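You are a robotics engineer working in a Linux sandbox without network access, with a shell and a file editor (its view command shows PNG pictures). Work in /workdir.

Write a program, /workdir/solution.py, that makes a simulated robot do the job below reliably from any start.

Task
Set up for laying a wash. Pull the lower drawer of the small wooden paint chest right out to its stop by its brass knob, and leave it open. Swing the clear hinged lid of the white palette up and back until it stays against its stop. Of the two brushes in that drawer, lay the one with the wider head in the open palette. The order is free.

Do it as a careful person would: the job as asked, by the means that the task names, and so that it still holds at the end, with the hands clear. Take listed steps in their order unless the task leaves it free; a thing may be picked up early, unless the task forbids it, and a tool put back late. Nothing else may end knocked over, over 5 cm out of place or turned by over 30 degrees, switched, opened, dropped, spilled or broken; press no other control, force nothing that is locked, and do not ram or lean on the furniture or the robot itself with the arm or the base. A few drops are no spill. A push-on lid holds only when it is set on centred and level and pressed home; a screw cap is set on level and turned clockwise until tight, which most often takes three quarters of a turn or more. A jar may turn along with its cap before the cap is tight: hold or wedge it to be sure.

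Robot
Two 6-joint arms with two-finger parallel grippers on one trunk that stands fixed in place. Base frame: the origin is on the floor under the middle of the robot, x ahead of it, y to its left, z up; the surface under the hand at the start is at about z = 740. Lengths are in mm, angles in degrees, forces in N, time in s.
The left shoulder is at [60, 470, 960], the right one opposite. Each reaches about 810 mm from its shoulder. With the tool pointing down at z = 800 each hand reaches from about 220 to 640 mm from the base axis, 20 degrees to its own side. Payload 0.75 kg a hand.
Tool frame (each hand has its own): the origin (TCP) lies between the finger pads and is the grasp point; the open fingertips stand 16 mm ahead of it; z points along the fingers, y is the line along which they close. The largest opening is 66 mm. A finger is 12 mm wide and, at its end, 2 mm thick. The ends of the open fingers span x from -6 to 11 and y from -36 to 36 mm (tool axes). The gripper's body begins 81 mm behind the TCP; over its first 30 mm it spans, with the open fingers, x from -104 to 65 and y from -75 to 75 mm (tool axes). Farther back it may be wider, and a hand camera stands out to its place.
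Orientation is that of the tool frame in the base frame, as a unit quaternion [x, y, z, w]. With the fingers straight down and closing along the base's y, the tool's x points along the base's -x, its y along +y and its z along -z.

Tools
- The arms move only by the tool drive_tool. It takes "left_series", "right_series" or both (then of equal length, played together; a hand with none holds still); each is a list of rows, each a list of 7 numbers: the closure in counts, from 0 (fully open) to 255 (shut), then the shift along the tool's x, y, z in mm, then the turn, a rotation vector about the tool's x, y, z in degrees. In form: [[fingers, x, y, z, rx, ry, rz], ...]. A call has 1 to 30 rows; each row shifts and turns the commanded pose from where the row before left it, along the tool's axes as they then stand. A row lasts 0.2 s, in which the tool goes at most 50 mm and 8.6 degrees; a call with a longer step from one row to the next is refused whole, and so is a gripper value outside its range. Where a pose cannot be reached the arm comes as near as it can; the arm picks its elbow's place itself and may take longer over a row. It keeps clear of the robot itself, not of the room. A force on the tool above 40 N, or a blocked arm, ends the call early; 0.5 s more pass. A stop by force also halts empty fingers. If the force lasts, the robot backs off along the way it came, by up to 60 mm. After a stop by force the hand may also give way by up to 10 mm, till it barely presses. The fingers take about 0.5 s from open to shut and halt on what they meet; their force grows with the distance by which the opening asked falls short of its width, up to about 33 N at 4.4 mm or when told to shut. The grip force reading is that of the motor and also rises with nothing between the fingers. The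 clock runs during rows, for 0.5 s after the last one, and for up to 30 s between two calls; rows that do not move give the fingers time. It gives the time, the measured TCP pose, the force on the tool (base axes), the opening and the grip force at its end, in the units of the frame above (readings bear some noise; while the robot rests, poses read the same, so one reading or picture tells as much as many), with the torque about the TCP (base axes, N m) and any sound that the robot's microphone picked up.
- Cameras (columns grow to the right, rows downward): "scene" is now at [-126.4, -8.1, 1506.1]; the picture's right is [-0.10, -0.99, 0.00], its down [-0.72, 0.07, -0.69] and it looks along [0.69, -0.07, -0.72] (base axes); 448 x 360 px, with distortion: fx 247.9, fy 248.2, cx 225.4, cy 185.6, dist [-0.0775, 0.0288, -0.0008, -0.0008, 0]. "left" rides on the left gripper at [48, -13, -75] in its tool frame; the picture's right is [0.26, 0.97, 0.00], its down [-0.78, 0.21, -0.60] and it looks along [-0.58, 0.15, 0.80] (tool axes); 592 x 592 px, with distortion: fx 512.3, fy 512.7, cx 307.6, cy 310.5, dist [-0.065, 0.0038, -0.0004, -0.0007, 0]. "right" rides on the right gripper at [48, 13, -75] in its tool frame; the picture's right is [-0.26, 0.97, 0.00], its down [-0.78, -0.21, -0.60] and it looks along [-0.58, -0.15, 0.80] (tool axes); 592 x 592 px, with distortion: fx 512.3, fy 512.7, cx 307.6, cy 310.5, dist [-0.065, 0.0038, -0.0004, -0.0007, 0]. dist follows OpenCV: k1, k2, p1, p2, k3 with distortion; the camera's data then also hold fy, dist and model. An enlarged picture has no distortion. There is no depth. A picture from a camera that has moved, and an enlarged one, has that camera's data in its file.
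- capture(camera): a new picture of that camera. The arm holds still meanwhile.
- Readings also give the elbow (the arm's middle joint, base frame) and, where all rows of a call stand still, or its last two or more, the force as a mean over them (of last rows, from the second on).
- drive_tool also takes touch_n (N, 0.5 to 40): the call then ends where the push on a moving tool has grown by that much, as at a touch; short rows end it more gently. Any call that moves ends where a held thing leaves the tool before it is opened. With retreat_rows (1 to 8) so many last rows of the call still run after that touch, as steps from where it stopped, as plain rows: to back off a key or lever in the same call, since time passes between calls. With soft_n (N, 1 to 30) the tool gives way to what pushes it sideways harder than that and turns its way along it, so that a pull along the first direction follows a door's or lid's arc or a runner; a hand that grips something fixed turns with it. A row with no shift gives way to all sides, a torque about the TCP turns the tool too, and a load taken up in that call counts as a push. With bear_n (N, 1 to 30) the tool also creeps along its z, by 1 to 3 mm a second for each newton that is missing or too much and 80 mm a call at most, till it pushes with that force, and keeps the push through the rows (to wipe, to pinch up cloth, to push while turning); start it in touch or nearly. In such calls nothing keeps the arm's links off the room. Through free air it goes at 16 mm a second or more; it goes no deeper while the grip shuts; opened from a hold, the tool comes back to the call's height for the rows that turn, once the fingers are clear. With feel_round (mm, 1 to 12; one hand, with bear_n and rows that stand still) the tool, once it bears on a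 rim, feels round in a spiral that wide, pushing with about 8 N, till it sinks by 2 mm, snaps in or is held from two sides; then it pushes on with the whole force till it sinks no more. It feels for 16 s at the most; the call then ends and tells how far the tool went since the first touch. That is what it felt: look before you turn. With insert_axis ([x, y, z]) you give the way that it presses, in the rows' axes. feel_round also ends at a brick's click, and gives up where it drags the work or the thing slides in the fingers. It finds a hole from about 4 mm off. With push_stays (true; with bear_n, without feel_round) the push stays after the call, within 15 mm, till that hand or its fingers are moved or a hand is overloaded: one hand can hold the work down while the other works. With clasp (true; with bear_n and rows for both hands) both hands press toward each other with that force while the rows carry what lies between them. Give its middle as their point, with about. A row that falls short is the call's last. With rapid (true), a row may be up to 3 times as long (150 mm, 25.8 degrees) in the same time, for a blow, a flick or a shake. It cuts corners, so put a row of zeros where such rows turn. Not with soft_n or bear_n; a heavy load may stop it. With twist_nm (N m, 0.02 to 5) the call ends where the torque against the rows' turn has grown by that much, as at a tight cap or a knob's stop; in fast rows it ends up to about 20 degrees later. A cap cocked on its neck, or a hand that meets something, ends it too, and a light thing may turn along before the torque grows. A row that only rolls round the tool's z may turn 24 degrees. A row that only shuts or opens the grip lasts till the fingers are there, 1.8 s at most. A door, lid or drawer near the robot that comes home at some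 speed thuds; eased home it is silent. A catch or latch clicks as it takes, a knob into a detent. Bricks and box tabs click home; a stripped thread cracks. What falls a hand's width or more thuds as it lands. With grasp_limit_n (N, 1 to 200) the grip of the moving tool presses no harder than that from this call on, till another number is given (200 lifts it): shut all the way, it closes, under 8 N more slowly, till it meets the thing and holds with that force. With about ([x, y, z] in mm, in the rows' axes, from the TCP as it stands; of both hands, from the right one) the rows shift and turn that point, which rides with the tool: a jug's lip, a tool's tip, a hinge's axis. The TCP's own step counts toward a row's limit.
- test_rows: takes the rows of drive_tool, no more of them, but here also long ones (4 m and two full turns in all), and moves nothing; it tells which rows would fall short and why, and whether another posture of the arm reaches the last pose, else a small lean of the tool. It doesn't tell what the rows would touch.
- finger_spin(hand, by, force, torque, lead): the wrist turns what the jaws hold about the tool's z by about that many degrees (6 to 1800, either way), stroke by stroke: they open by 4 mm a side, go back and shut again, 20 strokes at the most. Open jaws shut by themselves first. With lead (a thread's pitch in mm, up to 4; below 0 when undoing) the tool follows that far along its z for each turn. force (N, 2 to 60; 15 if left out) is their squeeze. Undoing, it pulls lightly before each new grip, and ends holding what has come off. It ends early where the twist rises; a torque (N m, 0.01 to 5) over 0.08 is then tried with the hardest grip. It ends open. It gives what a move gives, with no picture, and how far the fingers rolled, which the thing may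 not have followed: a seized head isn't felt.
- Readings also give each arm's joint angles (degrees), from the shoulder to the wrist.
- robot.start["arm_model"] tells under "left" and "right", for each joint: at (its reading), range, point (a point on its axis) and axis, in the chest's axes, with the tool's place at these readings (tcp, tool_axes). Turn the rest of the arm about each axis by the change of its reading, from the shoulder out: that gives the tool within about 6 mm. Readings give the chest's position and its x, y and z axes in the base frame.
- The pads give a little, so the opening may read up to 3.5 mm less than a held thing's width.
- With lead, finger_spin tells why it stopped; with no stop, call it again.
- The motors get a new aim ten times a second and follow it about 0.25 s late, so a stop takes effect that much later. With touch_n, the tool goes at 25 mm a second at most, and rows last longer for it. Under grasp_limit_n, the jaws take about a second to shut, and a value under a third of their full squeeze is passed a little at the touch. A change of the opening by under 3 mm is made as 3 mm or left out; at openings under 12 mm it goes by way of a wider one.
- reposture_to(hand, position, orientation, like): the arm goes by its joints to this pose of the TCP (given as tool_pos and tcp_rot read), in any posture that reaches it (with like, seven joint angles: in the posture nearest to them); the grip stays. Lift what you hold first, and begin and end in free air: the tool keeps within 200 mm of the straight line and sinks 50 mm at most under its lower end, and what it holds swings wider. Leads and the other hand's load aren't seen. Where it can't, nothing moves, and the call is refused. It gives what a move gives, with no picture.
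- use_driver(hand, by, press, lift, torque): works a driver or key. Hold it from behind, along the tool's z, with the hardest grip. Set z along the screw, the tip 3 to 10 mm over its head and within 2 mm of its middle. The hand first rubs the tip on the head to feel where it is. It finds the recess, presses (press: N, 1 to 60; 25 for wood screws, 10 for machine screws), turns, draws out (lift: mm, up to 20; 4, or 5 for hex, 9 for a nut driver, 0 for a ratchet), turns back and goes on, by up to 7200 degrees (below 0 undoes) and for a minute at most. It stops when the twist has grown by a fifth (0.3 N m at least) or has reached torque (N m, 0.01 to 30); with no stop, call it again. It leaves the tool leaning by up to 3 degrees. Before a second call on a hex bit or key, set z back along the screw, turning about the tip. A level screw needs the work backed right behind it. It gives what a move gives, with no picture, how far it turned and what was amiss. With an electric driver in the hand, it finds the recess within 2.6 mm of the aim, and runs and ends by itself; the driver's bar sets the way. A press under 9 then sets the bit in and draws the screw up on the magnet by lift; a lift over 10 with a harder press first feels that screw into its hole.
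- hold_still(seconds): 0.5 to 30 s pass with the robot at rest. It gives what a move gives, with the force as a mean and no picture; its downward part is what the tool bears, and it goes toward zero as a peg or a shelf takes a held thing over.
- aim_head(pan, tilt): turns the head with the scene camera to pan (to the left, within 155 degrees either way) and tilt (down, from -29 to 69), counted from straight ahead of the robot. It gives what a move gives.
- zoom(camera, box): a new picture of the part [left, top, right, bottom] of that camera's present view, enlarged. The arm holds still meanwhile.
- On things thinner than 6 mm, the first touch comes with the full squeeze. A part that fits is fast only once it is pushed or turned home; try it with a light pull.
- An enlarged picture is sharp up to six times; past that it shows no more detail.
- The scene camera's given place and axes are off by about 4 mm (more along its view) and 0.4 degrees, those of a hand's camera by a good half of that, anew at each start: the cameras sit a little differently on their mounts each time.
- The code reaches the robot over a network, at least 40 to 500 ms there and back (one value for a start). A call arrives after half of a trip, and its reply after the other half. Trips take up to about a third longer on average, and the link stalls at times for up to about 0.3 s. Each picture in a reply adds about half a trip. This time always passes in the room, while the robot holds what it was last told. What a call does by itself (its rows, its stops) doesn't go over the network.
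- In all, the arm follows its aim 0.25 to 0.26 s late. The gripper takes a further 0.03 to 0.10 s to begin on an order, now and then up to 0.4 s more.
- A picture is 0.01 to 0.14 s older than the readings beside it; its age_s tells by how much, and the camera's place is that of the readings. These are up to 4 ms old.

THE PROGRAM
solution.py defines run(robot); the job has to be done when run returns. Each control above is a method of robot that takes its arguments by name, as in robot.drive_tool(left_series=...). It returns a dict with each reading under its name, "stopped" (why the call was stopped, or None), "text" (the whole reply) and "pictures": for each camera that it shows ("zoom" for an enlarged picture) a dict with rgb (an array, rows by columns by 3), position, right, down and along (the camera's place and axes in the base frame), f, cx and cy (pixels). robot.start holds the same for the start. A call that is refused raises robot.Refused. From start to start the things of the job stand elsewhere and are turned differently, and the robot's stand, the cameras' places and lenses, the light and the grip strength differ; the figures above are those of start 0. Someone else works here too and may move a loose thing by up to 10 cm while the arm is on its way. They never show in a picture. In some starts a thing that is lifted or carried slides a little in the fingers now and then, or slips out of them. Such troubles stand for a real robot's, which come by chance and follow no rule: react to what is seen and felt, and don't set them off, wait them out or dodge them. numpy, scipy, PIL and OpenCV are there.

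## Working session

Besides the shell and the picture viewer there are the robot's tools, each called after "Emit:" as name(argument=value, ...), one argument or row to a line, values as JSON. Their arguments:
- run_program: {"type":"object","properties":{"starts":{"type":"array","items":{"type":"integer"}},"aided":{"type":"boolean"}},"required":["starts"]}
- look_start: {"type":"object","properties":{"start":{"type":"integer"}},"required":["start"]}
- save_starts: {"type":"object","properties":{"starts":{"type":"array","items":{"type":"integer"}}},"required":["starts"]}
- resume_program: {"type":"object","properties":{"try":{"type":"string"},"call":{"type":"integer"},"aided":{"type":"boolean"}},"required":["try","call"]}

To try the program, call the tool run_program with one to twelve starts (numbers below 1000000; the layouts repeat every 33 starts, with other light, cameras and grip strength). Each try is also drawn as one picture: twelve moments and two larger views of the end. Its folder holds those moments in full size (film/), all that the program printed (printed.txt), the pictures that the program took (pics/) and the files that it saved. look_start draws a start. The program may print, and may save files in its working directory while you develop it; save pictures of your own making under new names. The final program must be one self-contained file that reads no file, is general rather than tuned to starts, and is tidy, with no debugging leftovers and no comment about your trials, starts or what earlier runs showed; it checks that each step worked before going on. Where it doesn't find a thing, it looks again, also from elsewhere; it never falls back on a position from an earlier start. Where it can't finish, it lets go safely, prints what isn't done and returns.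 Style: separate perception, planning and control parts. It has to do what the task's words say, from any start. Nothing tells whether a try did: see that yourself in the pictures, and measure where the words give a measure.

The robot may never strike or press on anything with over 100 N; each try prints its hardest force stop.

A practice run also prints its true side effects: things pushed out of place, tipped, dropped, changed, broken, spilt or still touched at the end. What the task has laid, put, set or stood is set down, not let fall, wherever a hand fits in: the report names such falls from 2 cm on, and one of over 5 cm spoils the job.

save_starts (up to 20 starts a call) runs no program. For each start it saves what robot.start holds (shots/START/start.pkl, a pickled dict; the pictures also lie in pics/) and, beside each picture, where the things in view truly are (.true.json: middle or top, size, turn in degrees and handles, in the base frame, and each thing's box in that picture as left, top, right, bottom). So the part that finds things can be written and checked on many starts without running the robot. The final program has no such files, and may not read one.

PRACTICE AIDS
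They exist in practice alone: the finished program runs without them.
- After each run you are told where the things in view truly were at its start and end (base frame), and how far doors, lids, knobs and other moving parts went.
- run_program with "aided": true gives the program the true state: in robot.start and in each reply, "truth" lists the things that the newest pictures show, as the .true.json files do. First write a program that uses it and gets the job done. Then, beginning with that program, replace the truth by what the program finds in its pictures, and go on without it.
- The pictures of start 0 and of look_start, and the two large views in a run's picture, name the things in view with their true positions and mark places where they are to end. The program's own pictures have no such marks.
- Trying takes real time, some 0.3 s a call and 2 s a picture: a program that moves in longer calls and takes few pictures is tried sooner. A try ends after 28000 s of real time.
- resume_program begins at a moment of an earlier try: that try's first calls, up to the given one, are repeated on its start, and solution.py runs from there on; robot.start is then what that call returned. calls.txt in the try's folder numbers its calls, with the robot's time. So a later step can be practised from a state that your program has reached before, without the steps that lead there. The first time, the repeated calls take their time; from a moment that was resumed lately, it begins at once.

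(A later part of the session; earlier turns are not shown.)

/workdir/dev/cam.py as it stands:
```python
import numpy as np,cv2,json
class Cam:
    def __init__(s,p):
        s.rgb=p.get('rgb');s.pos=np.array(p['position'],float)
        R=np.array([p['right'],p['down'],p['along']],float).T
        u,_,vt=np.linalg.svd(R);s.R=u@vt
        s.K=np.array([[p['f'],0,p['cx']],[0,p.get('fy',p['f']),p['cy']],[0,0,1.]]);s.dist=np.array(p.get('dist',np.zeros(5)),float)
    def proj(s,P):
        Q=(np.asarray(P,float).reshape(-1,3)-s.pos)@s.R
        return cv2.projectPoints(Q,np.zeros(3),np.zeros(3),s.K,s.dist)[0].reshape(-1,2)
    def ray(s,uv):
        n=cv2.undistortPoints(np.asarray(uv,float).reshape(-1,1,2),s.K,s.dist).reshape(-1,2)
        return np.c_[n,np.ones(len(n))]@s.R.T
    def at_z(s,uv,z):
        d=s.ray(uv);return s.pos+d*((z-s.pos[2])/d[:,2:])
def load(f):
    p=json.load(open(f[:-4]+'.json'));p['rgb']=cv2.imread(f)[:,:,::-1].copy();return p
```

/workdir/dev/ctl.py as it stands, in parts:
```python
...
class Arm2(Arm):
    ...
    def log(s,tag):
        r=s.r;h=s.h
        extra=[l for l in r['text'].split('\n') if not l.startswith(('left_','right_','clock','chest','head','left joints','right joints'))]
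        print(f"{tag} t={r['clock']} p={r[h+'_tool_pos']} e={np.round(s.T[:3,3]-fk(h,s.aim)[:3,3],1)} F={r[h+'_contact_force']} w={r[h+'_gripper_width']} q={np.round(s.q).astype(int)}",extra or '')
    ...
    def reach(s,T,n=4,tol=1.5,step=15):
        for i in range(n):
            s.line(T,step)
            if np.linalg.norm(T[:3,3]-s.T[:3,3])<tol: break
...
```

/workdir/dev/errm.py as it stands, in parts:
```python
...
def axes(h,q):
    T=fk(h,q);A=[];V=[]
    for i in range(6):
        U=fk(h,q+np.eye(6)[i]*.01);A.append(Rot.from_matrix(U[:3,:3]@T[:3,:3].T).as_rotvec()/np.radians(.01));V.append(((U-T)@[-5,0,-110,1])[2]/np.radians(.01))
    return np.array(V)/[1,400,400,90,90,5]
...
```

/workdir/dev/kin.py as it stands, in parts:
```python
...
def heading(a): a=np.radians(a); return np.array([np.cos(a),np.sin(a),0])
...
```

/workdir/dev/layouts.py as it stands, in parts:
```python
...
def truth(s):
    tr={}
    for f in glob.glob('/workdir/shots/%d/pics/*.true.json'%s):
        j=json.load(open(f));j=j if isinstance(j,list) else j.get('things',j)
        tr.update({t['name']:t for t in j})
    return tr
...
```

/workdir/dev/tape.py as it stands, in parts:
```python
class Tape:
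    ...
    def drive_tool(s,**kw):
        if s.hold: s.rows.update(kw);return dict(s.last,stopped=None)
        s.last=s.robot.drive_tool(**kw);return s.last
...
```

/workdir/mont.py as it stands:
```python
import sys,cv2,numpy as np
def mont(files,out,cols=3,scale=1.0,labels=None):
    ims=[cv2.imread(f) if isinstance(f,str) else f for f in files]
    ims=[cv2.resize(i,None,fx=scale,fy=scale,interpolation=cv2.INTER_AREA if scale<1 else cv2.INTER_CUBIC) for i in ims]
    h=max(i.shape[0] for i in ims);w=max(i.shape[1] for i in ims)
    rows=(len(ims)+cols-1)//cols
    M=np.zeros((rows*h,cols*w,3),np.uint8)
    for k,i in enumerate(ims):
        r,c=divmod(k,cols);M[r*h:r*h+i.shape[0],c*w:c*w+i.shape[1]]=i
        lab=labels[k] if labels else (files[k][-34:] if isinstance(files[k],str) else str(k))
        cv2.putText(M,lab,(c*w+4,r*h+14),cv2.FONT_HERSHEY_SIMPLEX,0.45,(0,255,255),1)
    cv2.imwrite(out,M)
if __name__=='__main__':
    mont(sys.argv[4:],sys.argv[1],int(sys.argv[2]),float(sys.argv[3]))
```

```bash
mkdir -p /workdir/src; cd /workdir; cat > src/0_geometry.py <<'E'
"""Set up for laying a wash: open the palette and the lower drawer, lay the wide brush in the palette.

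The parts are geometry, perception, planning, control and the job itself.
Lengths are in mm, angles in degrees, forces in N; poses are 4 x 4 matrices in the base frame.
"""
import itertools
from collections import namedtuple

import cv2
import numpy as np
from scipy import ndimage
from scipy.optimize import least_squares
from scipy.spatial.transform import Rotation

# ======================================================================================
# Geometry: the shapes of the things and of the arms
# ======================================================================================

TABLE_Z = 740.0

# Palette frame: origin under the tray's middle, x toward the lid's tab, z as in the base frame.
TRAY_HALF = np.array([107.0, 156.0])
TRAY_TOP = 773.0
RIM_HALF = np.array([105.5, 154.3])
RIM_Z = 771.0
DIVIDER_Y = 122.0
LID_HALF = np.array([112.0, 161.0])
LID_Z = (775.0, 787.0)
TAB_X = 127.0
HINGE = np.array([-113.0, 0.0, 753.0])
LID_STOP = 109.0

# Chest frame: origin under the lower knob of the shut chest, x into the chest.
KNOB_Z = 781.0
UPPER_KNOB_Z = 847.0
KNOB_SIZE = 21.2
CHEST_FRONT = 19.0
BOARD_HALF = np.array([122.5, 192.5])
BOARD_MIDDLE = 128.0
BOARD_Z = 892.0
DRAWER_TRAVEL = 155.0
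DRAWER_FLOOR = 756.0

SIDES = {"left": 1.0, "right": -1.0}
FULL_OPENING = 66.0
TIP = 16.0
JOINT_LOW = np.array([-175.0, -104, 2, -175, -105, -175])
JOINT_HIGH = np.array([175.0, 70, 178, 175, 126, 175])
X, Y, Z = np.eye(3)


class Trouble(Exception):
    """A step did not work."""


def norm(v):
    return np.linalg.norm(v, axis=-1)


def unit(v):
    return v / norm(v)[..., None]


def wrap(angle):
    return (angle + 180.0) % 360.0 - 180.0


def azimuth(v):
    return np.degrees(np.arctan2(v[..., 1], v[..., 0]))


def points(x, y, z):
    return np.stack(np.broadcast_arrays(x, y, z), -1).astype(float)


def grid(*values):
    """Every combination of the values, one array for each argument."""
    return np.array(list(itertools.product(*values)), float).T


def spin(axis, angle):
    a = np.radians(np.asarray(angle, float))[..., None, None]
    k = np.cross(np.eye(3), axis)
    return np.eye(3) + np.sin(a) * k + (1 - np.cos(a)) * (k @ k)


def pose(rot=np.eye(3), pos=np.zeros(3)):
    pos = np.asarray(pos, float)
    out = np.zeros(np.broadcast_shapes(rot.shape[:-2], pos.shape[:-1]) + (4, 4))
    out[..., :3, :3], out[..., :3, 3], out[..., 3, 3] = rot, pos, 1.0
    return out


def shift(by):
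    return pose(pos=by)


def flat_pose(x, y, yaw):
    return pose(spin(Z, yaw), points(x, y, 0.0))


def yaw_of(frame):
    return azimuth(frame[..., :3, 0])


def turned_about(point, rot):
    return shift(point) @ pose(rot) @ shift(-point)


def small_turn(degrees):
    return Rotation.from_rotvec(np.radians(degrees)).as_matrix()


def turn_between(a, b):
    """The rotation vector that takes pose a to pose b, in a's axes."""
    return np.degrees(Rotation.from_matrix(a[:3, :3].T @ b[:3, :3]).as_rotvec())


def place(frame, local):
    """Points given in a frame, in the base frame."""
    return (frame[..., :3, :3] @ np.asarray(local, float)[..., None])[..., 0] + frame[..., :3, 3]


def apart(a, b):
    """How far two poses of a thing differ: distance, and difference in heading."""
    return norm(a[..., :2, 3] - b[..., :2, 3]), abs(wrap(yaw_of(a) - yaw_of(b)))


def blend(a, b, count):
    turn = turn_between(a, b)
    return np.array([pose(a[:3, :3] @ small_turn(turn * t), a[:3, 3] + (b - a)[:3, 3] * t)
                     for t in np.linspace(0, 1, count)])


def tool_rot(heading, dip, roll=0.0):
    """Fingers pointing along a heading and dipped below level; without roll the jaws close level."""
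    return spin(Z, heading) @ spin(Y, dip) @ spin(X, roll) @ spin(Y, 90.0)


class ArmModel:
    """Kinematics of one arm. Its errors are six joint offsets, a shift of the shoulder,
    and a shift and a turn of the hand camera on its mount."""

    UPPER = np.array([59.55, 0.0, 300.0])
    FORE = 300.0
    HAND = 199.8

    def __init__(self, name, errors=np.zeros(15)):
        side = SIDES[name]
        self.name = name
        self.offsets = errors[:6]
        self.signs = np.array([-side, 1, 1, -side, 1, -side])
        self.shoulder = np.array([60.0, 470.0 * side, 960.0]) + errors[6:9]
        self.lens = np.array([48.0, -13.0 * side, -75.0])
        self.gaze = np.array([-0.58, 0.15 * side, 0.80])
        self.mount = shift(errors[9:12]) @ turned_about(self.lens, small_turn(errors[12:]))

    def links(self, joints):
        """Tool pose, elbow and wrist at these joint readings."""
        a = np.moveaxis((joints + self.offsets) * self.signs, -1, 0)
        rot = spin(Z, a[0]) @ spin(Y, a[1])
        elbow = self.shoulder + rot @ self.UPPER
        rot = rot @ spin(Y, a[2] - 90)
        wrist = elbow + rot[..., 0] * self.FORE
        rot = rot @ spin(X, a[3]) @ spin(Y, a[4]) @ spin(X, a[5])
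        return pose(rot @ spin(Y, 90), wrist + rot[..., 0] * self.HAND), elbow, wrist

    def tool(self, joints):
        return self.links(joints)[0]

    def solve(self, tool, bend):
        """Joint readings for tool poses, with the wrist bent one way (1) or the other (-1); NaN out of reach."""
        wrist = tool[..., :3, 3] - self.HAND * tool[..., :3, 2] - self.shoulder
        upper, out, span = norm(self.UPPER), norm(wrist[..., :2]), norm(wrist)
        span = np.where((span < upper + self.FORE - 3) & (span > 150), span, np.nan)
        rise = np.arctan2(wrist[..., 2], out) + np.arccos((upper**2 + span**2 - self.FORE**2) / (2 * upper * span))
        fall = np.degrees(np.arctan2(upper * np.sin(rise) - wrist[..., 2], out - upper * np.cos(rise)))
        lean = np.degrees(np.arctan2(self.UPPER[2], self.UPPER[0]) - rise)
        m = spin(Y, -fall) @ spin(Z, -azimuth(wrist)) @ tool[..., :3, :3] @ spin(Y, -90)
        hand = np.degrees([np.arctan2(bend * m[..., 1, 0], -bend * m[..., 2, 0]),
                           bend * np.arccos(np.clip(m[..., 0, 0], -1, 1)),
                           np.arctan2(bend * m[..., 0, 1], bend * m[..., 0, 2])])
        return np.stack([azimuth(wrist), lean, fall - lean + 90, *hand], -1) * self.signs - self.offsets

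    def levers(self, joints):
        """How far the fingertips go for a degree of each joint (6 x 3)."""
        tips = place(self.tool(joints + 0.01 * np.eye(7, 6)), TIP * Z)
        return (tips[:6] - tips[6]) / 0.01
E
cat > src/1_perception.py <<'E'
# ======================================================================================
# Perception: from pictures to poses
# ======================================================================================


class View:
    """One picture with its camera."""

    def __init__(self, picture):
        u, _, vt = np.linalg.svd(np.array([picture[k] for k in ("right", "down", "along")], float).T)
        self.rgb = np.ascontiguousarray(picture["rgb"], np.uint8)
        self.pose = pose(u @ vt, picture["position"])
        self.focal = np.array([picture["f"], picture.get("fy") or picture["f"]], float)
        self.centre = np.array([picture["cx"], picture["cy"]], float)
        self.size = np.array(self.rgb.shape[1::-1])
        self.dist = np.zeros(5) if picture.get("dist") is None else np.array(picture["dist"], float)

    @property
    def position(self):
        return self.pose[:3, 3]

    def _distort(self, xy):
        k1, k2, p1, p2 = self.dist[:4]
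        x, y = xy[..., 0], xy[..., 1]
        r = np.minimum(x * x + y * y, 2.5)
        gain = 1 + k1 * r + k2 * r * r
        return np.stack([x * gain + 2 * p1 * x * y + p2 * (r + 2 * x * x),
                         y * gain + 2 * p2 * x * y + p1 * (r + 2 * y * y)], -1)

    def pixels(self, spots):
        local = (spots - self.position) @ self.pose[:3, :3]
        xy = np.clip(local[..., :2] / np.maximum(local[..., 2:], 1.0), -5, 5)
        return self._distort(xy) * self.focal + self.centre

    def rays(self, pixels):
        seen = (np.asarray(pixels, float) - self.centre) / self.focal
        xy = seen
        for _ in range(6):
            xy = xy + seen - self._distort(xy)
        return unit(points(xy[..., 0], xy[..., 1], 1.0) @ self.pose[:3, :3].T)

    def colours(self, spots):
        """The colours seen at a two-dimensional array of places; NaN outside the picture."""
        uv = self.pixels(spots).astype(np.float32)
        return cv2.remap(self.rgb.astype(np.float32), uv[..., 0], uv[..., 1], cv2.INTER_LINEAR,
                         borderValue=(np.nan,) * 3)

    def box_around(self, spots):
        """A part of the picture, of the picture's own shape, that holds these places."""
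        uv = self.pixels(spots).reshape(-1, 2)
        half = self.size / 2 * np.clip((np.ptp(uv, axis=0) / self.size).max(), 1 / 6, 1)
        middle = np.clip((uv.min(0) + uv.max(0)) / 2, half, self.size - half)
        return [float(v) for v in (*(middle - half), *(middle + half))]


def at_height(origin, rays, z):
    return origin + rays * (z - origin[2]) / rays[..., 2:]


def lightness(rgb):
    return np.log(rgb.min(-1) + 15.0)


def light_rectangles(view, half, z, count=3):
    """The likeliest poses of a light, level rectangle on a darker ground."""
    step, radius = 5.0, 130
    gaze = yaw_of(view.pose) + 90
    middle = place(flat_pose(0, 0, gaze), 600 * X)
    ticks = np.arange(-radius, radius + 1) * step
    cells = np.rint(half / step).astype(int)
    found = []
    for yaw in gaze + np.arange(-90, 90, 3.0):
        frame = flat_pose(middle[0], middle[1], yaw)
        top = np.log(view.colours(place(frame, points(ticks[:, None], ticks, z))).mean(-1) + 15)
        sides = []
        for axis, sign in itertools.product((0, 1), (1, -1)):
            slope = np.nan_to_num(ndimage.gaussian_filter1d(top, 1.3, axis, order=1))
            edge = ndimage.uniform_filter1d(np.clip(sign * slope, -0.02, 0.08), 2 * cells[1 - axis], 1 - axis)
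            sides.append(np.roll(ndimage.maximum_filter1d(edge, 3, axis), sign * cells[axis], axis))
        score = ndimage.gaussian_filter(np.sum(sides, 0), 1.0)
        i, j = np.unravel_index(score.argmax(), score.shape)
        found.append((score[i, j], frame @ flat_pose(ticks[i], ticks[j], 0)))
    best = []
    for _, frame in sorted(found, key=lambda item: -item[0]):
        if all(apart(frame, other)[0] > 40 or apart(frame, other)[1] > 8 for other in best):
            best.append(frame)
    return best[:count]


# ---- the palette ----

RimMarks = namedtuple("RimMarks", "origin rays normals")
RIM_STRETCHES = 88


def mark_rim(view, palette, search):
    """Sight lines to the bright bead of the tray's rim, near where this pose puts it."""
    across = np.arange(-search - 5, search + 5.1, 0.25)
    spots, normals = [], []
    for normal in (X, -X, Y, -Y):
        along = np.cross(Z, normal)
        out, length = abs(normal[:2]) @ RIM_HALF, abs(along[:2]) @ RIM_HALF
        count = int(length // 10 - 1.5) * 2
        stations = (np.arange(count * 5) - count * 2.5 + 0.5) * 2
        strip = place(palette, RIM_Z * Z + stations[:, None, None] * along + (out + across)[:, None] * normal)
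        profiles = np.median(lightness(view.colours(strip)).reshape(count, 5, -1), 1)
        slope = np.nan_to_num(ndimage.gaussian_filter1d(profiles, 2.5, order=1)) * 4
        rise, fall = np.maximum(slope, 0), np.maximum(-slope, 0)
        ridge = np.max([np.sqrt(np.roll(rise, k, 1) * np.roll(fall, -k, 1)) for k in range(7, 12)], 0)
        ridge = ndimage.gaussian_filter1d(ridge, 1.5) * (abs(across) <= search)
        for i in np.flatnonzero(ridge.max(1) > 0.025):
            spots.append(strip[5 * i + 2, ridge[i].argmax()])
            normals.append(normal[:2])
    return RimMarks(view.position, np.reshape(spots, (-1, 3)) - view.position, np.reshape(normals, (-1, 2)))


def rim_misses(marks, palette):
    origin = place(np.linalg.inv(palette), marks.origin)
    spots = at_height(origin, marks.rays @ palette[:3, :3], RIM_Z)
    return (spots[:, :2] * marks.normals).sum(1) - abs(marks.normals) @ RIM_HALF


def fit_rim(view, guess, searches=(16, 6, 3)):
    """The level pose of the tray near a guess, and the share of its rim that bears it out."""
    def moved(x):
        return shift(x[3] * unit(place(guess, RIM_Z * Z) - view.position)) @ guess @ flat_pose(*x[:3])

    x = np.zeros(4)
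    for search in searches:
        marks = mark_rim(view, moved(x), search)
        x = least_squares(lambda x: np.r_[rim_misses(marks, moved(x)), x * [0.002, 0.002, 0.002, 0.05]],
                          x, loss="cauchy", f_scale=search / 8).x
    return guess @ flat_pose(*x[:3]), (abs(rim_misses(marks, moved(x))) < 0.8).sum() / RIM_STRETCHES


def paint_at(view, frame, ys, z):
    """How much the colour varies along some strips across the tray."""
    rgb = np.log(view.colours(place(frame, points(np.arange(-80, 81, 2.0), ys[:, None], z))) + 15)
    return np.nan_to_num((rgb - rgb.mean(-1, keepdims=True)).std(1)).mean()


def face_tab(view, palette):
    """The tray's pose turned so that x points at the tab: the empty brush well then lies toward +y."""
    well = np.arange(DIVIDER_Y + 5, RIM_HALF[1] - 5, 2.0)
    return min((palette, palette @ flat_pose(0, 0, 180)),
               key=lambda frame: sum(paint_at(view, frame, well, z) for z in (TABLE_Z + 5, RIM_Z)))


# ---- the arms' own errors ----

def paint_features(view, palette):
    spots = points(np.arange(-160, 160, 0.7)[:, None], np.arange(-210, 210, 0.7), TABLE_Z + 6)
    grey = np.nan_to_num(view.colours(place(palette, spots))).mean(-1).astype(np.uint8)
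    keys, codes = cv2.SIFT_create(contrastThreshold=0.015).detectAndCompute(grey, None)
    return np.array([spots[round(k.pt[1]), round(k.pt[0])] for k in keys]), codes


def match_paint(reference, view, palette):
    """Places on the tray's floor (palette frame) and the hand camera's sight lines to them, or None."""
    spots, codes = paint_features(view, palette)
    if len(spots) < 20:
        return None
    pairs = [(a.queryIdx, a.trainIdx) for a, b in cv2.BFMatcher().knnMatch(reference[1], codes, 2)
             if a.distance < 0.8 * b.distance]
    if len(pairs) < 20:
        return None
    known, seen = reference[0][[i for i, _ in pairs]], spots[[j for _, j in pairs]]
    agree = cv2.findHomography(known[:, :2], seen[:, :2], cv2.RANSAC, 4.0)[1].ravel() > 0
    if agree.sum() < 20:
        return None
    return known[agree], place(palette, seen[agree]) - view.position


def fit_arm(name, looks, overview, palette):
    """An arm's true kinematics, from (joints, view) pairs in which its camera sees the tray.
    Also gives the share of the rim marks that the result explains."""
    spread = np.array([1.5, 0.5, 0.5, 3, 3, 3, 5, 5, 1, 1.5, 1.5, 1.5, 0.2, 0.2, 0.2])
    joints = np.array([q for q, _ in looks])
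    read = ArmModel(name).tool(joints)

    def as_seen(errors):
        model = ArmModel(name, errors)
        return read @ np.linalg.inv(model.tool(joints) @ model.mount) @ palette

    def solve(misses, errors, scale):
        def cost(errors):
            m = np.concatenate(misses(as_seen(errors))) / scale
            return np.r_[0.5 * np.sign(m) * np.sqrt(np.log1p(m * m)), errors / spread]
        return least_squares(cost, errors, x_scale=spread, max_nfev=40).x

    def paint_misses(frames):
        return [(at_height(place(np.linalg.inv(f), view.position), m[1] @ f[:3, :3], TABLE_Z + 6) - m[0]).ravel()
                for f, (_, view), m in zip(frames, looks, matches) if m]

    reference = paint_features(overview, palette)
    matches = [match_paint(reference, view, palette) for _, view in looks]
    if sum(m is not None for m in matches) < 3:
        return ArmModel(name), 0.0
    errors = solve(paint_misses, np.zeros(15), 15.0)
    for search in (6, 3):
        marks = [mark_rim(view, f, search) for (_, view), f in zip(looks, as_seen(errors))]
        errors = solve(lambda frames: list(map(rim_misses, marks, frames)), errors, search / 6)
    misses = np.concatenate(list(map(rim_misses, marks, as_seen(errors))))
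    return ArmModel(name, errors), (abs(misses) < 0.8).mean()


# ---- the chest ----

def brassiness(rgb):
    red, green, blue = np.moveaxis(rgb + 4.0, -1, 0)
    return (green - blue) / (green + blue), (red - green) / (red + green)


def fit_chest(view, guess):
    """The chest's pose from the two knobs, one above the other, and the level seams of its front; or None."""
    ys, zs = np.arange(-170, 170.1, 1.0), np.arange(TABLE_Z - 10, BOARD_Z - 20, 1.0)

    def front(frame, depth):
        return np.nan_to_num(view.colours(place(frame, points(depth, ys, zs[:, None]))))

    def seams(frame):
        return (np.diff(np.log(front(frame, CHEST_FRONT) + 15).mean(1), axis=0) ** 2).sum()

    chest = guess
    for _ in range(2):
        yellow, red = brassiness(cv2.GaussianBlur(front(chest, 0.0), (0, 0), 1.0))
        blobs = ndimage.gaussian_filter(yellow - red, 5.0) - ndimage.gaussian_filter(yellow - red, 12.0)
        gap = int(UPPER_KNOB_Z - KNOB_Z)
        pairs = np.minimum(blobs[:-gap], blobs[gap:])
        i, j = np.unravel_index(pairs.argmax(), pairs.shape)
        if pairs[i, j] < 0.03:
            return None
        knob = at_height(view.position, place(chest, [0, ys[j], zs[i]]) - view.position, KNOB_Z)
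        chest = max(flat_pose(knob[0], knob[1], yaw_of(chest) + np.arange(-6, 6.1, 0.25)), key=seams)
    return chest
E
cat > build.sh <<'E'
#!/bin/bash
# lib = all parts; solution = lib (+ optional experiment appended)
cd /workdir; python3 - "$@" <<'P'
import glob,sys
s='\n\n'.join(open(f).read() for f in sorted(glob.glob('src/[0-9]*.py')))
open('dev/lib.py','w').write(s)
if len(sys.argv)>1: open('solution.py','w').write(s if sys.argv[1]=='final' else "import sys;sys.path.insert(0,'/workdir/dev')\nfrom lib import *\nimport lib\n"+open(sys.argv[1]).read())
P
E
chmod +x build.sh; ./build.sh; cat > dev/t_per.py <<'E'
from lib import *
from cam import load
import glob,json,time
np.set_printoptions(suppress=True,precision=1,linewidth=200)
for d in sorted(glob.glob('runs/02[45]_*')):
    tr=json.load(open(d+'/truth.json'));p=tr['palette'];F=flat_pose(*p['centre'][:2],p['yaw'])
    sc=View(load(sorted(glob.glob(d+'/pics/*scene.png'))[1]));zs=[View(load(f)) for f in sorted(glob.glob(d+'/pics/*zoom.png'))]
    t=time.time();c=light_rectangles(sc,TRAY_HALF+3,765.);G,sh=fit_rim(zs[0],c[0]);G=face_tab(zs[0],G)
    print(d,np.array(apart(c[0],F)),np.array(apart(G,F)),round(sh,2),end=' ')
    if len(zs)>1:
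        b=light_rectangles(sc,BOARD_HALF,BOARD_Z)[0]@shift(-BOARD_MIDDLE*X);C=fit_chest(zs[1],b);k=tr['lower paint drawer']['handles'][0]
        print(b[:2,3]-k[:2],C[:2,3]-k[:2],yaw_of(C).round(1),round(time.time()-t,1))
    else:
        print();fs=[f for f in sorted(glob.glob(d+'/pics/*t.png')) if '/000' not in f];L=json.load(open(d+'/log.json'))
        for h in SIDES:
            looks=[(ArmModel(h).solve(np.array(l['T']),np.sign(l['q'][4])),View(load(f))) for f,l in zip(fs,L) if l['h']==h];looks=[l for l in looks if np.isfinite(l[0]).all()]
            T=pose(tool_rot(-90*SIDES[h],25),G[:3,3]+[0,120*SIDES[h],765]);q=ArmModel(h).solve(T,-1);print('  ',h,end=' ')
            for sub in (looks,looks[::3],looks[1::3],looks[2::3]):
                m,sh=fit_arm(h,sub,zs[0],G);print((m.tool(q)-T)[:3,3],round(sh,2),end=' ')
            print(round(time.time()-t))
E
python3 dev/t_per.py
```

```text
runs/024_start13 [14.6  1. ] [9.7 0.4] 0.94 [15.   6.4] [11.2 -2.4] 4.5 2.5
runs/024_start31 [13.5  0.9] [8.7 0.2] 0.73 [ 3.  12.4] [2.2 4.7] 4.3 2.6
runs/024_start4 [  2.7 178.9] [1.8 0.3] 0.95 [-4.3  9.1] [-5.   1.5] 4.6 2.4
runs/024_start6 [560.3 146.1] [551.4 146.6] 0.08 [ 0.9 -5. ] [-1.5 -5.9] 50.2 2.6
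runs/025_start16 [  5.7 178.1] [3.6 0.3] 0.93 
   left [ 9.9  4.9 -7.2] 0.84 [ 9.3  5.5 -8.2] 0.87 [10.3  4.8 -6.7] 0.86 [ 9.2  7.1 -7.2] 0.86 7
   right [-2.   0.6  9.5] 0.89 [-1.5  0.3  9.4] 0.85 [-1.6  0.6  6.8] 0.89 [-1.2  0.8  8.2] 0.91 13
runs/025_start18 [  8. 179.] [3.  0.2] 0.93 
   left [28.4 12.9 -3.3] 0.92 [28.  13.4 -3.2] 0.95 [25.4 10.9 -3.8] 0.93 [27.5 13.4 -3.3] 0.95 7
   right [-6.4  6.4 -2.8] 0.94 [-6.5  6.2 -2.7] 0.92 [-5.9  6.4 -2. ] 0.93 [-7.2  6.1 -1.9] 0.97 14
runs/025_start25 [12.  0.] [9.5 0.1] 0.86 
   left [-8.8  5.5 -3.9] 0.9 [-9.4  5.9 -3.3] 0.91 [-11.3   5.1  -3.5] 0.88 [-9.5  4.6 -3.3] 0.9 7
   right [3.4 6.9 0.8] 0.91 [3.2 6.8 1.1] 0.9 [2.9 6.5 1.6] 0.92 [2.2 6.6 1.4] 0.91 14
```

```bash
cd /workdir
cat > src/2_planning.py <<'E'
# ======================================================================================
# Planning: from poses to joint paths
# ======================================================================================

# ---- what is in the way ----

Box = namedtuple("Box", "frame low high")
Move = namedtuple("Move", "name joints score")
FAR = 3000.0
ROOM = [Box(pose(), (-FAR, -FAR, 0), (FAR, FAR, TABLE_Z))]
TRUNK = [Box(pose(), (-FAR, -620, 795), (177, 620, 835)),
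         Box(pose(), (-FAR, -130, 0), (-30, 130, 1700)),
         *(Box(shift([60, 470 * side, 0]), (-150, -90, 800), (90, 90, 930)) for side in SIDES.values())]


def tray_boxes(palette):
    x, y = TRAY_HALF
    return [Box(palette, (-x, -y, 0), (x, y, TRAY_TOP))]


def lid_frame(palette, angle):
    return palette @ turned_about(HINGE, spin(Y, -np.asarray(angle, float)))


def lid_boxes(palette, angle):
    frame, (x, y) = lid_frame(palette, angle), LID_HALF
    return [Box(frame, (-x, -y, LID_Z[0]), (x, y, LID_Z[1])), Box(frame, (x, -30, 778), (TAB_X, 30, 782))]


def chest_boxes(chest):
    """The chest with its knobs, and the tall things that stand behind and beside it."""
    return [Box(chest, (CHEST_FRONT, -197, 0), (270, 197, BOARD_Z)),
            Box(chest, (3, -197, BOARD_Z - 8), (270, 197, BOARD_Z + 2)),
            Box(chest, (-10, -11, UPPER_KNOB_Z - 11), (CHEST_FRONT, 11, UPPER_KNOB_Z + 11)),
            Box(chest, (60, -FAR, 0), (FAR, -197, 1000)),
            Box(chest, (200, -FAR, 0), (FAR, FAR, FAR))]


def drawer_boxes(chest, travel):
    frame = chest @ shift(points(-np.asarray(travel, float), 0, 0))
    return [Box(frame, (CHEST_FRONT, -186, 0), (CHEST_FRONT + 14, 186, 814)),
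            Box(frame, (CHEST_FRONT, 170, 0), (200, 186, 810)),
            Box(frame, (CHEST_FRONT, -186, 0), (200, -170, 810)),
            Box(frame, (CHEST_FRONT, -186, 0), (200, 186, DRAWER_FLOOR)),
            Box(frame, (-10, -11, KNOB_Z - 11), (CHEST_FRONT, 11, KNOB_Z + 11))]


def arm_boxes(model, joints):
    tool, elbow, wrist = model.links(joints)
    boxes = [Box(tool, (-105, -75, -230), (65, 75, -70)), Box(tool, (-28, -58, -70), (28, 58, TIP))]
    for a, b in ((model.shoulder, elbow), (elbow, wrist)):
        rot = tool_rot(azimuth(b - a), -np.degrees(np.arcsin(unit(b - a)[2])))
        boxes.append(Box(pose(rot, a), (-55, -45, -30), (55, 45, norm(b - a) + 30)))
    return boxes


def finger_points(opening, backs=(0, 6, 14, 24, 36, 50, 70, 90)):
    """Points on the four long edges of both fingers (2 x n x 3, tool frame); the first four are the tip's."""
    back, edge, outer = grid(backs, (-1, 1), (0, 1))
    finger = points(edge * np.minimum(6 + 0.4 * back, 28),
                    opening / 2 + outer * np.minimum(2 + 0.46 * back, 26), TIP - back)
    return np.array([finger * [1, -1, 1], finger])


BODY = np.array([*((x, y, -95, 17) for x in (-6, 22) for y in (-60, -30, 0, 30, 60)),
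                 (52, -13, -84, 14), (52, 13, -84, 14), (-80, 0, -105, 28), (-80, 0, -135, 28), (-45, 0, -125, 28),
                 (0, 0, -130, 38), (0, 0, -165, 40), (0, 0, -200, 42)], float)


def gaps(spots, boxes):
    """The distance of each spot from the nearest box; below zero inside one."""
    least = np.full(spots.shape[:-1], FAR)
    for frame, low, high in boxes:
        local = (spots - frame[..., None, :3, 3]) @ frame[..., :3, :3]
        out = np.maximum(np.subtract(low, local), np.subtract(local, high))
        least = np.minimum(least, norm(np.maximum(out, 0)) + np.minimum(out.max(-1), 0))
    return least


def carried(tool, local):
    return local @ np.swapaxes(tool[..., :3, :3], -1, -2) + tool[..., None, :3, 3]


def clearance(model, joints, opening, boxes, work=(), load=np.zeros((0, 3))):
    """How far an arm and its load stay from the boxes; from the work, only the fingers need not."""
    tool, elbow, wrist = model.links(joints)
    along = np.linspace(0, 0.85, 6)[:, None]
    body = np.concatenate([carried(tool, BODY[:, :3]), elbow[..., None, :] + along * (wrist - elbow)[..., None, :]], -2)
    radii = np.r_[BODY[:, 3], [40.0] * len(along)]
    fingers = carried(tool, np.vstack([*finger_points(opening), load]))
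    return np.minimum((gaps(body, [*boxes, *work]) - radii).min(-1), gaps(fingers, boxes).min(-1))


def rate_paths(model, tools, opening, boxes, work=(), cost=0.0, load=np.zeros((0, 3))):
    """Joint paths for candidate tool paths (k x n x 4 x 4), in both bends of the wrist, and a score for each:
    roomy and relaxed is high, impossible is minus infinity."""
    joints = np.concatenate([model.solve(tools, bend) for bend in (1, -1)])
    spare = np.minimum(joints - JOINT_LOW, JOINT_HIGH - joints).min((1, 2))
    jumps = abs(np.diff(joints, axis=1, prepend=joints[:, :1])).max((1, 2))
    straight = abs(joints[..., 4]).min(1)
    able = np.flatnonzero((spare > 5) & (jumps < 50) & (straight > 10))
    score = np.full(len(joints), -np.inf)
    if len(able):
        room = clearance(model, joints[able], opening, boxes, work, load).min(1)
        strain = (np.maximum(55 - joints[able, :, 2].min(1), 0) * 0.4 + np.maximum(25 - straight[able], 0) * 0.5
                  + abs(joints[able][..., [3, 5]]).max(1).sum(-1) * 0.02)
        price = np.tile(np.broadcast_to(cost, len(tools)), 2)[able]
        score[able] = np.where(room > 3, np.minimum(room, 25) - strain - price, -np.inf)
    return joints, score


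def best_path(model, tools, *conditions, **more):
    joints, score = rate_paths(model, tools, *conditions, **more)
    return Move(model.name, joints[score.argmax()], score.max())


def total(moves):
    return sum(move.score for move in moves)


# ---- through free air ----

def plan_transit(model, start, goal, opening, boxes, load=np.zeros((0, 3))):
    """Joint waypoints from start to goal that keep clear of the boxes: the shortest of many tried detours."""
    weight = np.array([1, 1, 0.8, 0.3, 0.4, 0.2])
    ends = np.array([start, goal])
    tight = clearance(model, ends, opening, boxes, load=load) - 2

    def free(a, b):
        joints = np.linspace(a, b, int(norm((b - a) * weight) / 1.5) + 2)
        need = np.minimum((tight + 0.8 * norm((joints[:, None] - ends) * weight)).min(1), 30)
        return all((clearance(model, joints[::n], opening, boxes, load=load) >= need[::n]).all() for n in (6, 1))

    chance = np.random.default_rng(0)
    routes = [ends]
    for reach in np.linspace(0.15, 1.5, 400):
        detours = ends + reach * (chance.normal(size=(2, 6)) * [12, 10, 15, 25, 25, 15] + [0, -35, 10, 0, 0, 0])
        routes.append(np.array([start, *np.clip(detours, JOINT_LOW + 15, JOINT_HIGH - 15), goal]))
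    for route in routes:
        if all(map(free, route[:-1], route[1:])):
            return route
    raise Trouble(f"the {model.name} arm finds no free way")


def parked(model):
    return model.solve(pose(tool_rot(0, 90), [300, 640 * SIDES[model.name], 1080]), 1)


def plan_looks(model, target, distance, boxes, count):
    """Joints from which the hand camera sees a target: the easiest, then those most unlike the ones before."""
    heading, dip, roll = grid(np.arange(-60, 61, 20), np.arange(30, 131, 20), np.arange(-180, 180, 45))
    rot = tool_rot(azimuth(target - model.shoulder) + heading, dip, roll)
    rot = rot[(rot @ model.gaze)[:, 2] < -0.6]
    tools = pose(rot, target - rot @ (model.lens + distance * model.gaze))[:, None]
    joints, score = rate_paths(model, tools, FULL_OPENING, boxes)
    good = np.argsort(-score)[:(score > score.max() - 6).sum()]
    joints = joints[good, 0]
    joints = joints[clearance(model, joints, FULL_OPENING, boxes) > 45]
    chosen = list(joints[:1])
    while 0 < len(chosen) < min(count, len(joints)):
        chosen.append(joints[norm((joints[:, None] - chosen) * [2, 2, 2, 1, 1, 0.7]).min(1).argmax()])
    return chosen


# ---- undoing the lid's catch ----

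PRY_OPENING = 50.0
PRY_TURNS = np.linspace(0, 1, 6)


def against_wall(rot, finger, wall):
    """Tool poses (palette frame) with the leading corner of a fingertip at a spot on the front or rear wall."""
    corners = finger[:4] @ np.swapaxes(rot, -1, -2)
    lead = (corners[..., 0] * np.sign(wall[..., :1])).argmin(-1)
    return pose(rot, wall - np.take_along_axis(corners, lead[..., None, None], -2)[..., 0, :])


def plan_pry(models, palette, boxes):
    """The catch is stronger than the tray is heavy. So one hand backs the rear wall while the other presses
    one finger on the front wall and rolls until its second finger has raised the tab.
    Both paths run: above, off the wall, on the wall; the prying one goes on through the roll."""
    front, rear = sorted(models.values(), key=lambda model: -model.shoulder @ palette[:3, 0])
    work = [*ROOM, *tray_boxes(palette), *lid_boxes(palette, 0)]
    lead_in = np.array([[45, 0, 70], [32, 0, 0]])
    options = []
    for side in (1, -1):
        rot = spin(Z, side * 7 * PRY_TURNS) @ spin(X, -side * 40 * PRY_TURNS) @ tool_rot(180 + side * 11, 24)
        roll = against_wall(rot, finger_points(PRY_OPENING)[(1 - side) // 2],
                            points(TRAY_HALF[0], side * 42, 764 - 11 * PRY_TURNS))
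        pry = np.concatenate([shift(lead_in) @ roll[0], roll])
        heading, dip = grid(np.arange(-30, 31, 10), (26, 32))
        back = against_wall(tool_rot(heading, dip), finger_points(0)[1], points(-TRAY_HALF[0], side * 30, 764))
        back = shift(np.vstack([lead_in * [-1, 0, 1], np.zeros(3)])) @ back[:, None]
        options.append((best_path(front, palette @ pry[None], PRY_OPENING, boxes, work),
                        best_path(rear, palette @ back, 0, boxes, work, abs(heading) * 0.2 + (dip - 26) * 2)))
    return max(options, key=total)
E
cat > src/3_control.py <<'E'
# ======================================================================================
# Control: from joint paths to rows, and the taking of pictures
# ======================================================================================

STIFFNESS = np.array([150.0, 265, 265, 100, 150, 20]) * 1000 * np.radians(1) ** 2


class Arm:
    """One soft arm. To be at its aim, it is commanded beyond it by what its weight,
    the friction in its joints and the force that it is to exert take away."""

    def __init__(self, name, reading):
        self.name = name
        self.nominal = self.model = ArmModel(name)
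        self.take(reading)
        self.opening = self.width
        self.aim, self.sense, self.push = self.joints, np.zeros(6), np.zeros(3)

    def take(self, reading):
        coarse = np.delete(reading[f"{self.name}_joint angles"], 2)
        tool = pose(Rotation.from_quat(reading[f"{self.name}_tcp_rot"]).as_matrix(), reading[f"{self.name}_tool_pos"])
        fine = self.nominal.solve(tool, 1 if coarse[4] > 0 else -1)
        self.joints = fine if abs(fine - coarse).max() < 0.5 else coarse
        self.width = reading[f"{self.name}_gripper_width"]

    @property
    def tool(self):
        return self.model.tool(self.joints)

    def command(self):
        lean, elbow = np.radians(self.aim[1:3])
        upper, fore = 0.2 * np.cos(lean) + np.sin(lean), np.sin(lean + elbow)
        sag = np.array([0, upper + 0.75 * fore, 0.45 * fore, 0, 0, 0])
        friction = np.array([0.12, 0.1 + abs(0.45 * upper + 0.72 * fore), 0.1 + 0.5 * abs(fore), 0.1, 0.2, 0.1])
        give = self.nominal.levers(self.aim) @ self.push / STIFFNESS
        return self.nominal.tool(self.aim - sag + self.sense * friction + give)

    def step(self, aim, push, relax=False):
        """Moves the aim on, and gives the commanded poses before and after."""
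        before = self.command()
        self.sense = np.zeros(6) if relax else np.clip(self.sense + (aim - self.aim) / 0.06, -1, 1)
        self.aim, self.push = aim, push
        return before, self.command()

    def rows(self, before, after, count):
        poses = blend(before, after, count + 1)
        closure = float(np.clip(255 * (1 - self.opening / FULL_OPENING), 0, 255))
        return [[closure, *(a[:3, :3].T @ (b - a)[:3, 3]).tolist(), *turn_between(a, b).tolist()]
                for a, b in zip(poses, poses[1:])]


class Motion:
    """Drives both arms."""

    def __init__(self, robot):
        self.robot = robot
        self.arms = {name: Arm(name, robot.start) for name in SIDES}

    def _send(self, steps):
        series = {name: [] for name in steps[0]}
        for step in steps:
            count = int(max(max(norm((b - a)[:3, 3]) / 45, norm(turn_between(a, b)) / 8) for a, b in step.values())) + 1
            for name, (a, b) in step.items():
                series[name] += self.arms[name].rows(a, b, count)
        for first in range(0, max(map(len, series.values())), 30):
            reply = self.robot.drive_tool(**{f"{name}_series": rows[first:first + 30] for name, rows in series.items()})
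            self.reply = reply
            for arm in self.arms.values():
                arm.take(reply)
            if reply["stopped"]:
                for arm in map(self.arms.get, series):
                    arm.aim, arm.sense, arm.push = arm.joints, np.array([0, 1.0, 1, 0, 0, 0]), np.zeros(3)
                raise Trouble(reply["stopped"])

    def follow(self, paths, pace, push=None):
        """Runs one or both arms through equally many joint waypoints, at about pace mm a row, easing in and out.
        With push (a force for each arm) they are in touch with something and build that force up on the way."""
        arms = [self.arms[name] for name in paths]
        knots = [np.vstack([arm.aim, paths[arm.name]]) for arm in arms]
        forces = [(arm.push, push[arm.name] if push else np.zeros(3)) for arm in arms]
        lengths = np.max([norm(np.diff(k, axis=0) * [9, 10, 8, 4, 5, 4]) for k in knots], 0) + 0.01
        marks = np.r_[0, np.cumsum(lengths)] / lengths.sum()
        count = int((lengths.sum() + max(norm(b - a) for a, b in forces)) / pace) + 3
        calls = count // 22 + 1
        ramp = np.linspace(0, 1, count // calls + 2)[1:]
        for call in range(calls):
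            steps = [{arm.name: arm.step(np.array([np.interp(t, marks, column) for column in k.T]), a + (b - a) * t)
                      for arm, k, (a, b) in zip(arms, knots, forces)}
                     for t in (call + ramp * ramp * (3 - 2 * ramp)) / calls]
            if call == calls - 1:
                steps += [{arm.name: arm.step(arm.aim, arm.push, relax) for arm in arms}
                          for relax in (False, False, False, not push)]
            self._send(steps)
        if not push:
            for arm in arms:
                arm.aim = arm.joints

    def arrive(self, paths, pace=12, within=1.2):
        """Follows paths through free air and corrects the end until the fingertips are there."""
        goals = {name: np.atleast_2d(path)[-1] for name, path in paths.items()}
        for _ in range(4):
            self.follow(paths, pace)
            paths = {name: goal for name, goal in goals.items() if norm(self.miss(name, goal)) > within}
            if not paths:
                break

    def miss(self, name, goal):
        arm = self.arms[name]
        return place(arm.tool, TIP * Z) - place(arm.model.tool(goal), TIP * Z)

    def jaws(self, name, opening):
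        arm = self.arms[name]
        if abs(arm.opening - opening) > 1:
            arm.opening = opening
            self._send([{name: arm.step(arm.aim, arm.push)}] * 3)
        return arm.width


class Eyes:
    """Takes the pictures."""

    def __init__(self, robot):
        self.robot = robot
        self.wide = View(robot.start["pictures"]["scene"])

    def turn(self, pan, tilt):
        self.robot.aim_head(pan=float(pan), tilt=float(tilt))

    def overview(self):
        self.wide = self.hand("scene")
        return self.wide

    def close_up(self, frame, low, high):
        corners = place(frame, grid(*zip(low, high)).T)
        return View(self.robot.zoom(camera="scene", box=self.wide.box_around(corners))["pictures"]["zoom"])

    def hand(self, name):
        return View(self.robot.capture(camera=name)["pictures"][name])
E
cat > src/4_job.py <<'E'
# ======================================================================================
# The job
# ======================================================================================


class Job:
    def __init__(self, robot):
        self.motion = Motion(robot)
        self.arms = self.motion.arms
        self.eyes = Eyes(robot)
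        self.palette = self.chest = None
        self.lid_angle = self.travel = 0.0

    @property
    def models(self):
        return {name: arm.model for name, arm in self.arms.items()}

    def furniture(self):
        if self.chest is None:
            return TRUNK
        return [*TRUNK, *chest_boxes(self.chest), *drawer_boxes(self.chest, self.travel)]

    def obstacles(self, name):
        boxes = [*ROOM, *self.furniture()]
        if self.palette is not None:
            boxes += [*tray_boxes(self.palette), *lid_boxes(self.palette, self.lid_angle)]
        other = next(arm for arm in self.arms.values() if arm.name != name)
        return boxes + arm_boxes(other.model, other.joints)

    def go(self, name, joints):
        arm = self.arms[name]
        route = plan_transit(arm.model, arm.joints, joints, arm.opening, self.obstacles(name))
        for waypoint in route[1:]:
            self.motion.follow({name: waypoint}, 28)

    def park(self):
        for name, model in self.models.items():
            if abs(self.arms[name].joints - parked(model)).max() > 8:
                self.go(name, parked(model))

    def palette_view(self, palette):
        return self.eyes.close_up(palette, (-135, -185, RIM_Z), (135, 185, RIM_Z))

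    def find_palette(self):
        for guess in light_rectangles(self.eyes.overview(), TRAY_HALF + 3, RIM_Z - 6):
            view = self.palette_view(guess)
            palette, share = fit_rim(view, guess)
            if share > 0.45:
                return face_tab(view, palette)
        return None

    def find_chest(self):
        for board in light_rectangles(self.eyes.overview(), BOARD_HALF, BOARD_Z):
            guess = board @ shift(-BOARD_MIDDLE * X)
            chest = fit_chest(self.eyes.close_up(guess, (0, -200, TABLE_Z), (20, 200, BOARD_Z)), guess)
            if chest is not None:
                return chest
        return None

    def calibrate(self, name):
        arm = self.arms[name]
        overview = self.palette_view(self.palette)
        looks = []
        for joints in plan_looks(arm.nominal, place(self.palette, RIM_Z * Z), 330, self.obstacles(name), 6):
            self.go(name, joints)
            looks.append((arm.joints, self.eyes.hand(name)))
        self.park()
        arm.model, share = fit_arm(name, looks, overview, self.palette)
        return share
E
cat > dev/dbg.py <<'E'
from lib import *
np.set_printoptions(suppress=True,precision=1,linewidth=200)
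def truth(robot,cam='scene'): return {t['name']:t for t in robot.capture(camera=cam)['truth']}
def pal(robot,cam='scene'):
    t=truth(robot,cam);p=t.get('palette',{});return '%s y%s t%s lid %s'%([int(v) for v in p.get('centre',[])],p.get('yaw'),p.get('tilt'),t.get('palette lid',{}).get('now'))
def setup(robot):
    j=Job(robot);j.park();j.eyes.turn(5,52);j.palette=j.find_palette();j.chest=j.find_chest()
    print('cal',[round(j.calibrate(n),2) for n in SIDES]);j.palette=j.find_palette()
    return j
E
cat > dev/e_pry.py <<'E'
from dbg import *
import json
def run(robot):
    j=setup(robot);m=j.motion
    a,b=plan_pry(j.models,j.palette,j.furniture());print(a.name,a.score,b.score)
    for mv,w in ((b,0),(a,PRY_OPENING)):
        j.go(mv.name,mv.joints[0]);m.jaws(mv.name,w)
    m.arrive({a.name:a.joints[1],b.name:b.joints[1]});log=[]
    R=j.palette[:3,:3];out=R[:,0]
    def st(tag,i,k):
        print(tag,m.miss(a.name,a.joints[i])@R,m.miss(b.name,b.joints[k])@R,[int(norm(m.reply[x.name+'_contact_force'])) for x in (a,b)],pal(robot,a.name))
        for x in j.arms.values(): log.append([x.name,x.joints.tolist(),x.nominal.solve(x.command(),np.sign(x.joints[4])).tolist(),m.reply[x.name+'_contact_force'],m.reply[x.name+'_torque']])
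        json.dump(log,open('log.json','w'))
    st('off',1,1);robot.capture(camera=b.name)
    for N in (2,20):
        m.follow({a.name:a.joints[2],b.name:b.joints[2]},5,{a.name:-out*N,b.name:out*N});st(N,2,2)
    robot.capture(camera=b.name)
    for i in range(3,8):
        m.follow({a.name:a.joints[i]},6,{a.name:-out*N+Z*min(5,2*(i-2))});st('tw',i,2)
E
./build.sh dev/e_pry.py
```

```text
(no output)
```

Emit:
run_program(
  starts=[17],
  aided=true,
)

```text
start 17: the program ran to its end; ended at 284 s after 90 calls; force stops 0; side effects: palette was pushed out of place; palette is still touched; palette lid is still touched; lower drawer was not taken as far as it goes; picture: runs/026_start17/film.png
truly, at the start (base frame, mm): lower paint drawer middle [784.0, -341.0, 769.0], slid to 0.0 (shut 0.0, open 155.0); palette lid middle [380.0, 41.0, 784.0], turned to -0.0 degrees (shut 0.0, open 109.0); palette middle [380.0, 44.0, 756.0], turned -93.0 degrees
truly, at the end (base frame, mm): lower paint drawer middle [784.0, -341.0, 769.0], slid to 0.0 (shut 0.0, open 155.0); palette lid middle [390.0, 38.0, 803.0], turned to 0.1 degrees (shut 0.0, open 109.0); palette middle [387.0, 41.0, 775.0], turned -89.0 degrees; sponge middle [780.0, 270.0, 756.0]
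truly, parts that move: lower paint drawer slides from 0 (shut) to 155 (open) mm: 0 at the start, 0 to 0 on the way, 0 at the end; palette lid turns from 0 (shut) to 109 (open) degrees: -0 at the start, -0 to 0.1 on the way, 0.1 at the end; upper paint drawer slides from 0 (shut) to 155 (open) mm: 0 at the start, 0 to 0 on the way, 0 at the end
cal [np.float64(0.93), np.float64(0.94)]
right -inf -1.1377092206090929
off [ 0.2 -1.1 -0.4] [ 0.2  0.4 -1. ] [1, 3] [380, 44, 756] y-93.0 t0 lid -0.0
2 [-0.5 -0.8  0.9] [ 1.2 -0.4  1.7] [12, 13] [380, 44, 756] y-93.0 t0 lid -0.0
20 [-1.1  0.1 -0.2] [ 1.5 -0.3  1.1] [27, 23] [380, 43, 756] y-93.0 t0 lid -0.0
tw [-1.2  1.6  1.3] [ 1.3 -0.   0.5] [31, 23] [380, 43, 756] y-93.0 t0 lid -0.0
tw [-1.   1.1  1.2] [ 1.4 -0.2  0.1] [29, 23] [380, 42, 758] y-91.0 t1 lid 0.0
tw [-1.2  1.8  1.6] [ 1.6 -0.4 -0.2] [31, 23] [382, 41, 760] y-90.0 t2 lid 0.0
tw [-0.8  4.5  3.6] [ 1.8 -0.9 -0.6] [31, 22] [384, 41, 768] y-89.0 t4 lid 0.1
tw [-0.8  7.2 10.2] [ 1.9 -1.5 -1.1] [35, 23] [387, 41, 775] y-89.0 t7 lid 0.1
```

```bash
cd /workdir; python3 mont.py v/a.png 3 0.7 $(ls runs/026_start17/pics/*right.png | tail -8 | sed -n '1p;3p;5p;6p;7p;8p')
cat > /tmp/k.py <<'E'
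import sys;sys.path.insert(0,'dev')
from dbg import *
import json
L=json.load(open('runs/026_start17/log.json'))
for h in SIDES:
    A=[];B=[]
    for n,q,c,F,M in L:
        if n!=h: continue
        m=ArmModel(h);q=np.array(q);T=m.tool(q+.01*np.eye(7,6))
        J=np.array([[*((t-T[6])[:3,3]/1000),*np.radians(T[6][:3,:3]@turn_between(T[6],t))] for t in T[:6]])/np.radians(.01)
        A.append(J@np.r_[F,M]);B.append(np.radians(q-c))
    A=np.array(A);B=np.array(B);print(h,q,[round(np.polyfit(B[:,i],A[:,i],1)[0]) for i in range(6)],np.ptp(A,axis=0))
    if h=='right': print(np.c_[A,np.degrees(B)].round(2).tolist())
E
python3 /tmp/k.py
```

```text
left [23.803278783194816, 60.828798428744875, 79.57420300904155, 85.36349421460471, 81.83121217500702, -102.66425886839751] [179, 107, 227, 38, 123, 19] [9.1 2.2 3.2 1.4 3.2 0.2]
right [  23.8   60.8   79.6   85.4   81.8 -102.7] [126, 196, 350, 101, 16, 15] [6.9 3.7 5.9 3.1 3.3 0.8]
[[-0.18, 0.32, 0.28, -0.05, 0.2, 0.02, 0.0, 1.19, 0.19, 0.0, -0.0, 0.0], [1.4, -1.77, 1.69, -1.0, 2.06, -0.12, -0.29, 0.33, 0.62, -0.34, 0.21, 0.06], [-5.49, -0.24, 4.91, -1.41, 0.87, 0.14, -2.53, 0.93, 1.0, -0.95, -0.33, 0.67], [-4.57, -0.05, 6.16, -2.32, 1.27, 0.14, -2.38, 1.05, 0.81, -1.21, -0.63, 0.77], [-4.17, 0.73, 5.9, -2.59, 1.32, 0.12, -2.34, 1.17, 1.03, -1.43, -0.67, 0.24], [-4.27, 1.15, 6.12, -3.13, 1.8, 0.04, -2.33, 1.09, 1.23, -1.36, -0.89, 0.11], [-4.54, -0.31, 4.63, -2.89, 2.46, -0.49, -2.54, 0.99, 0.82, -1.63, -0.57, -1.73], [-4.83, -2.52, 3.79, -2.83, 3.53, -0.62, -2.74, 0.42, 0.65, -1.55, -0.01, -2.22]]
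```

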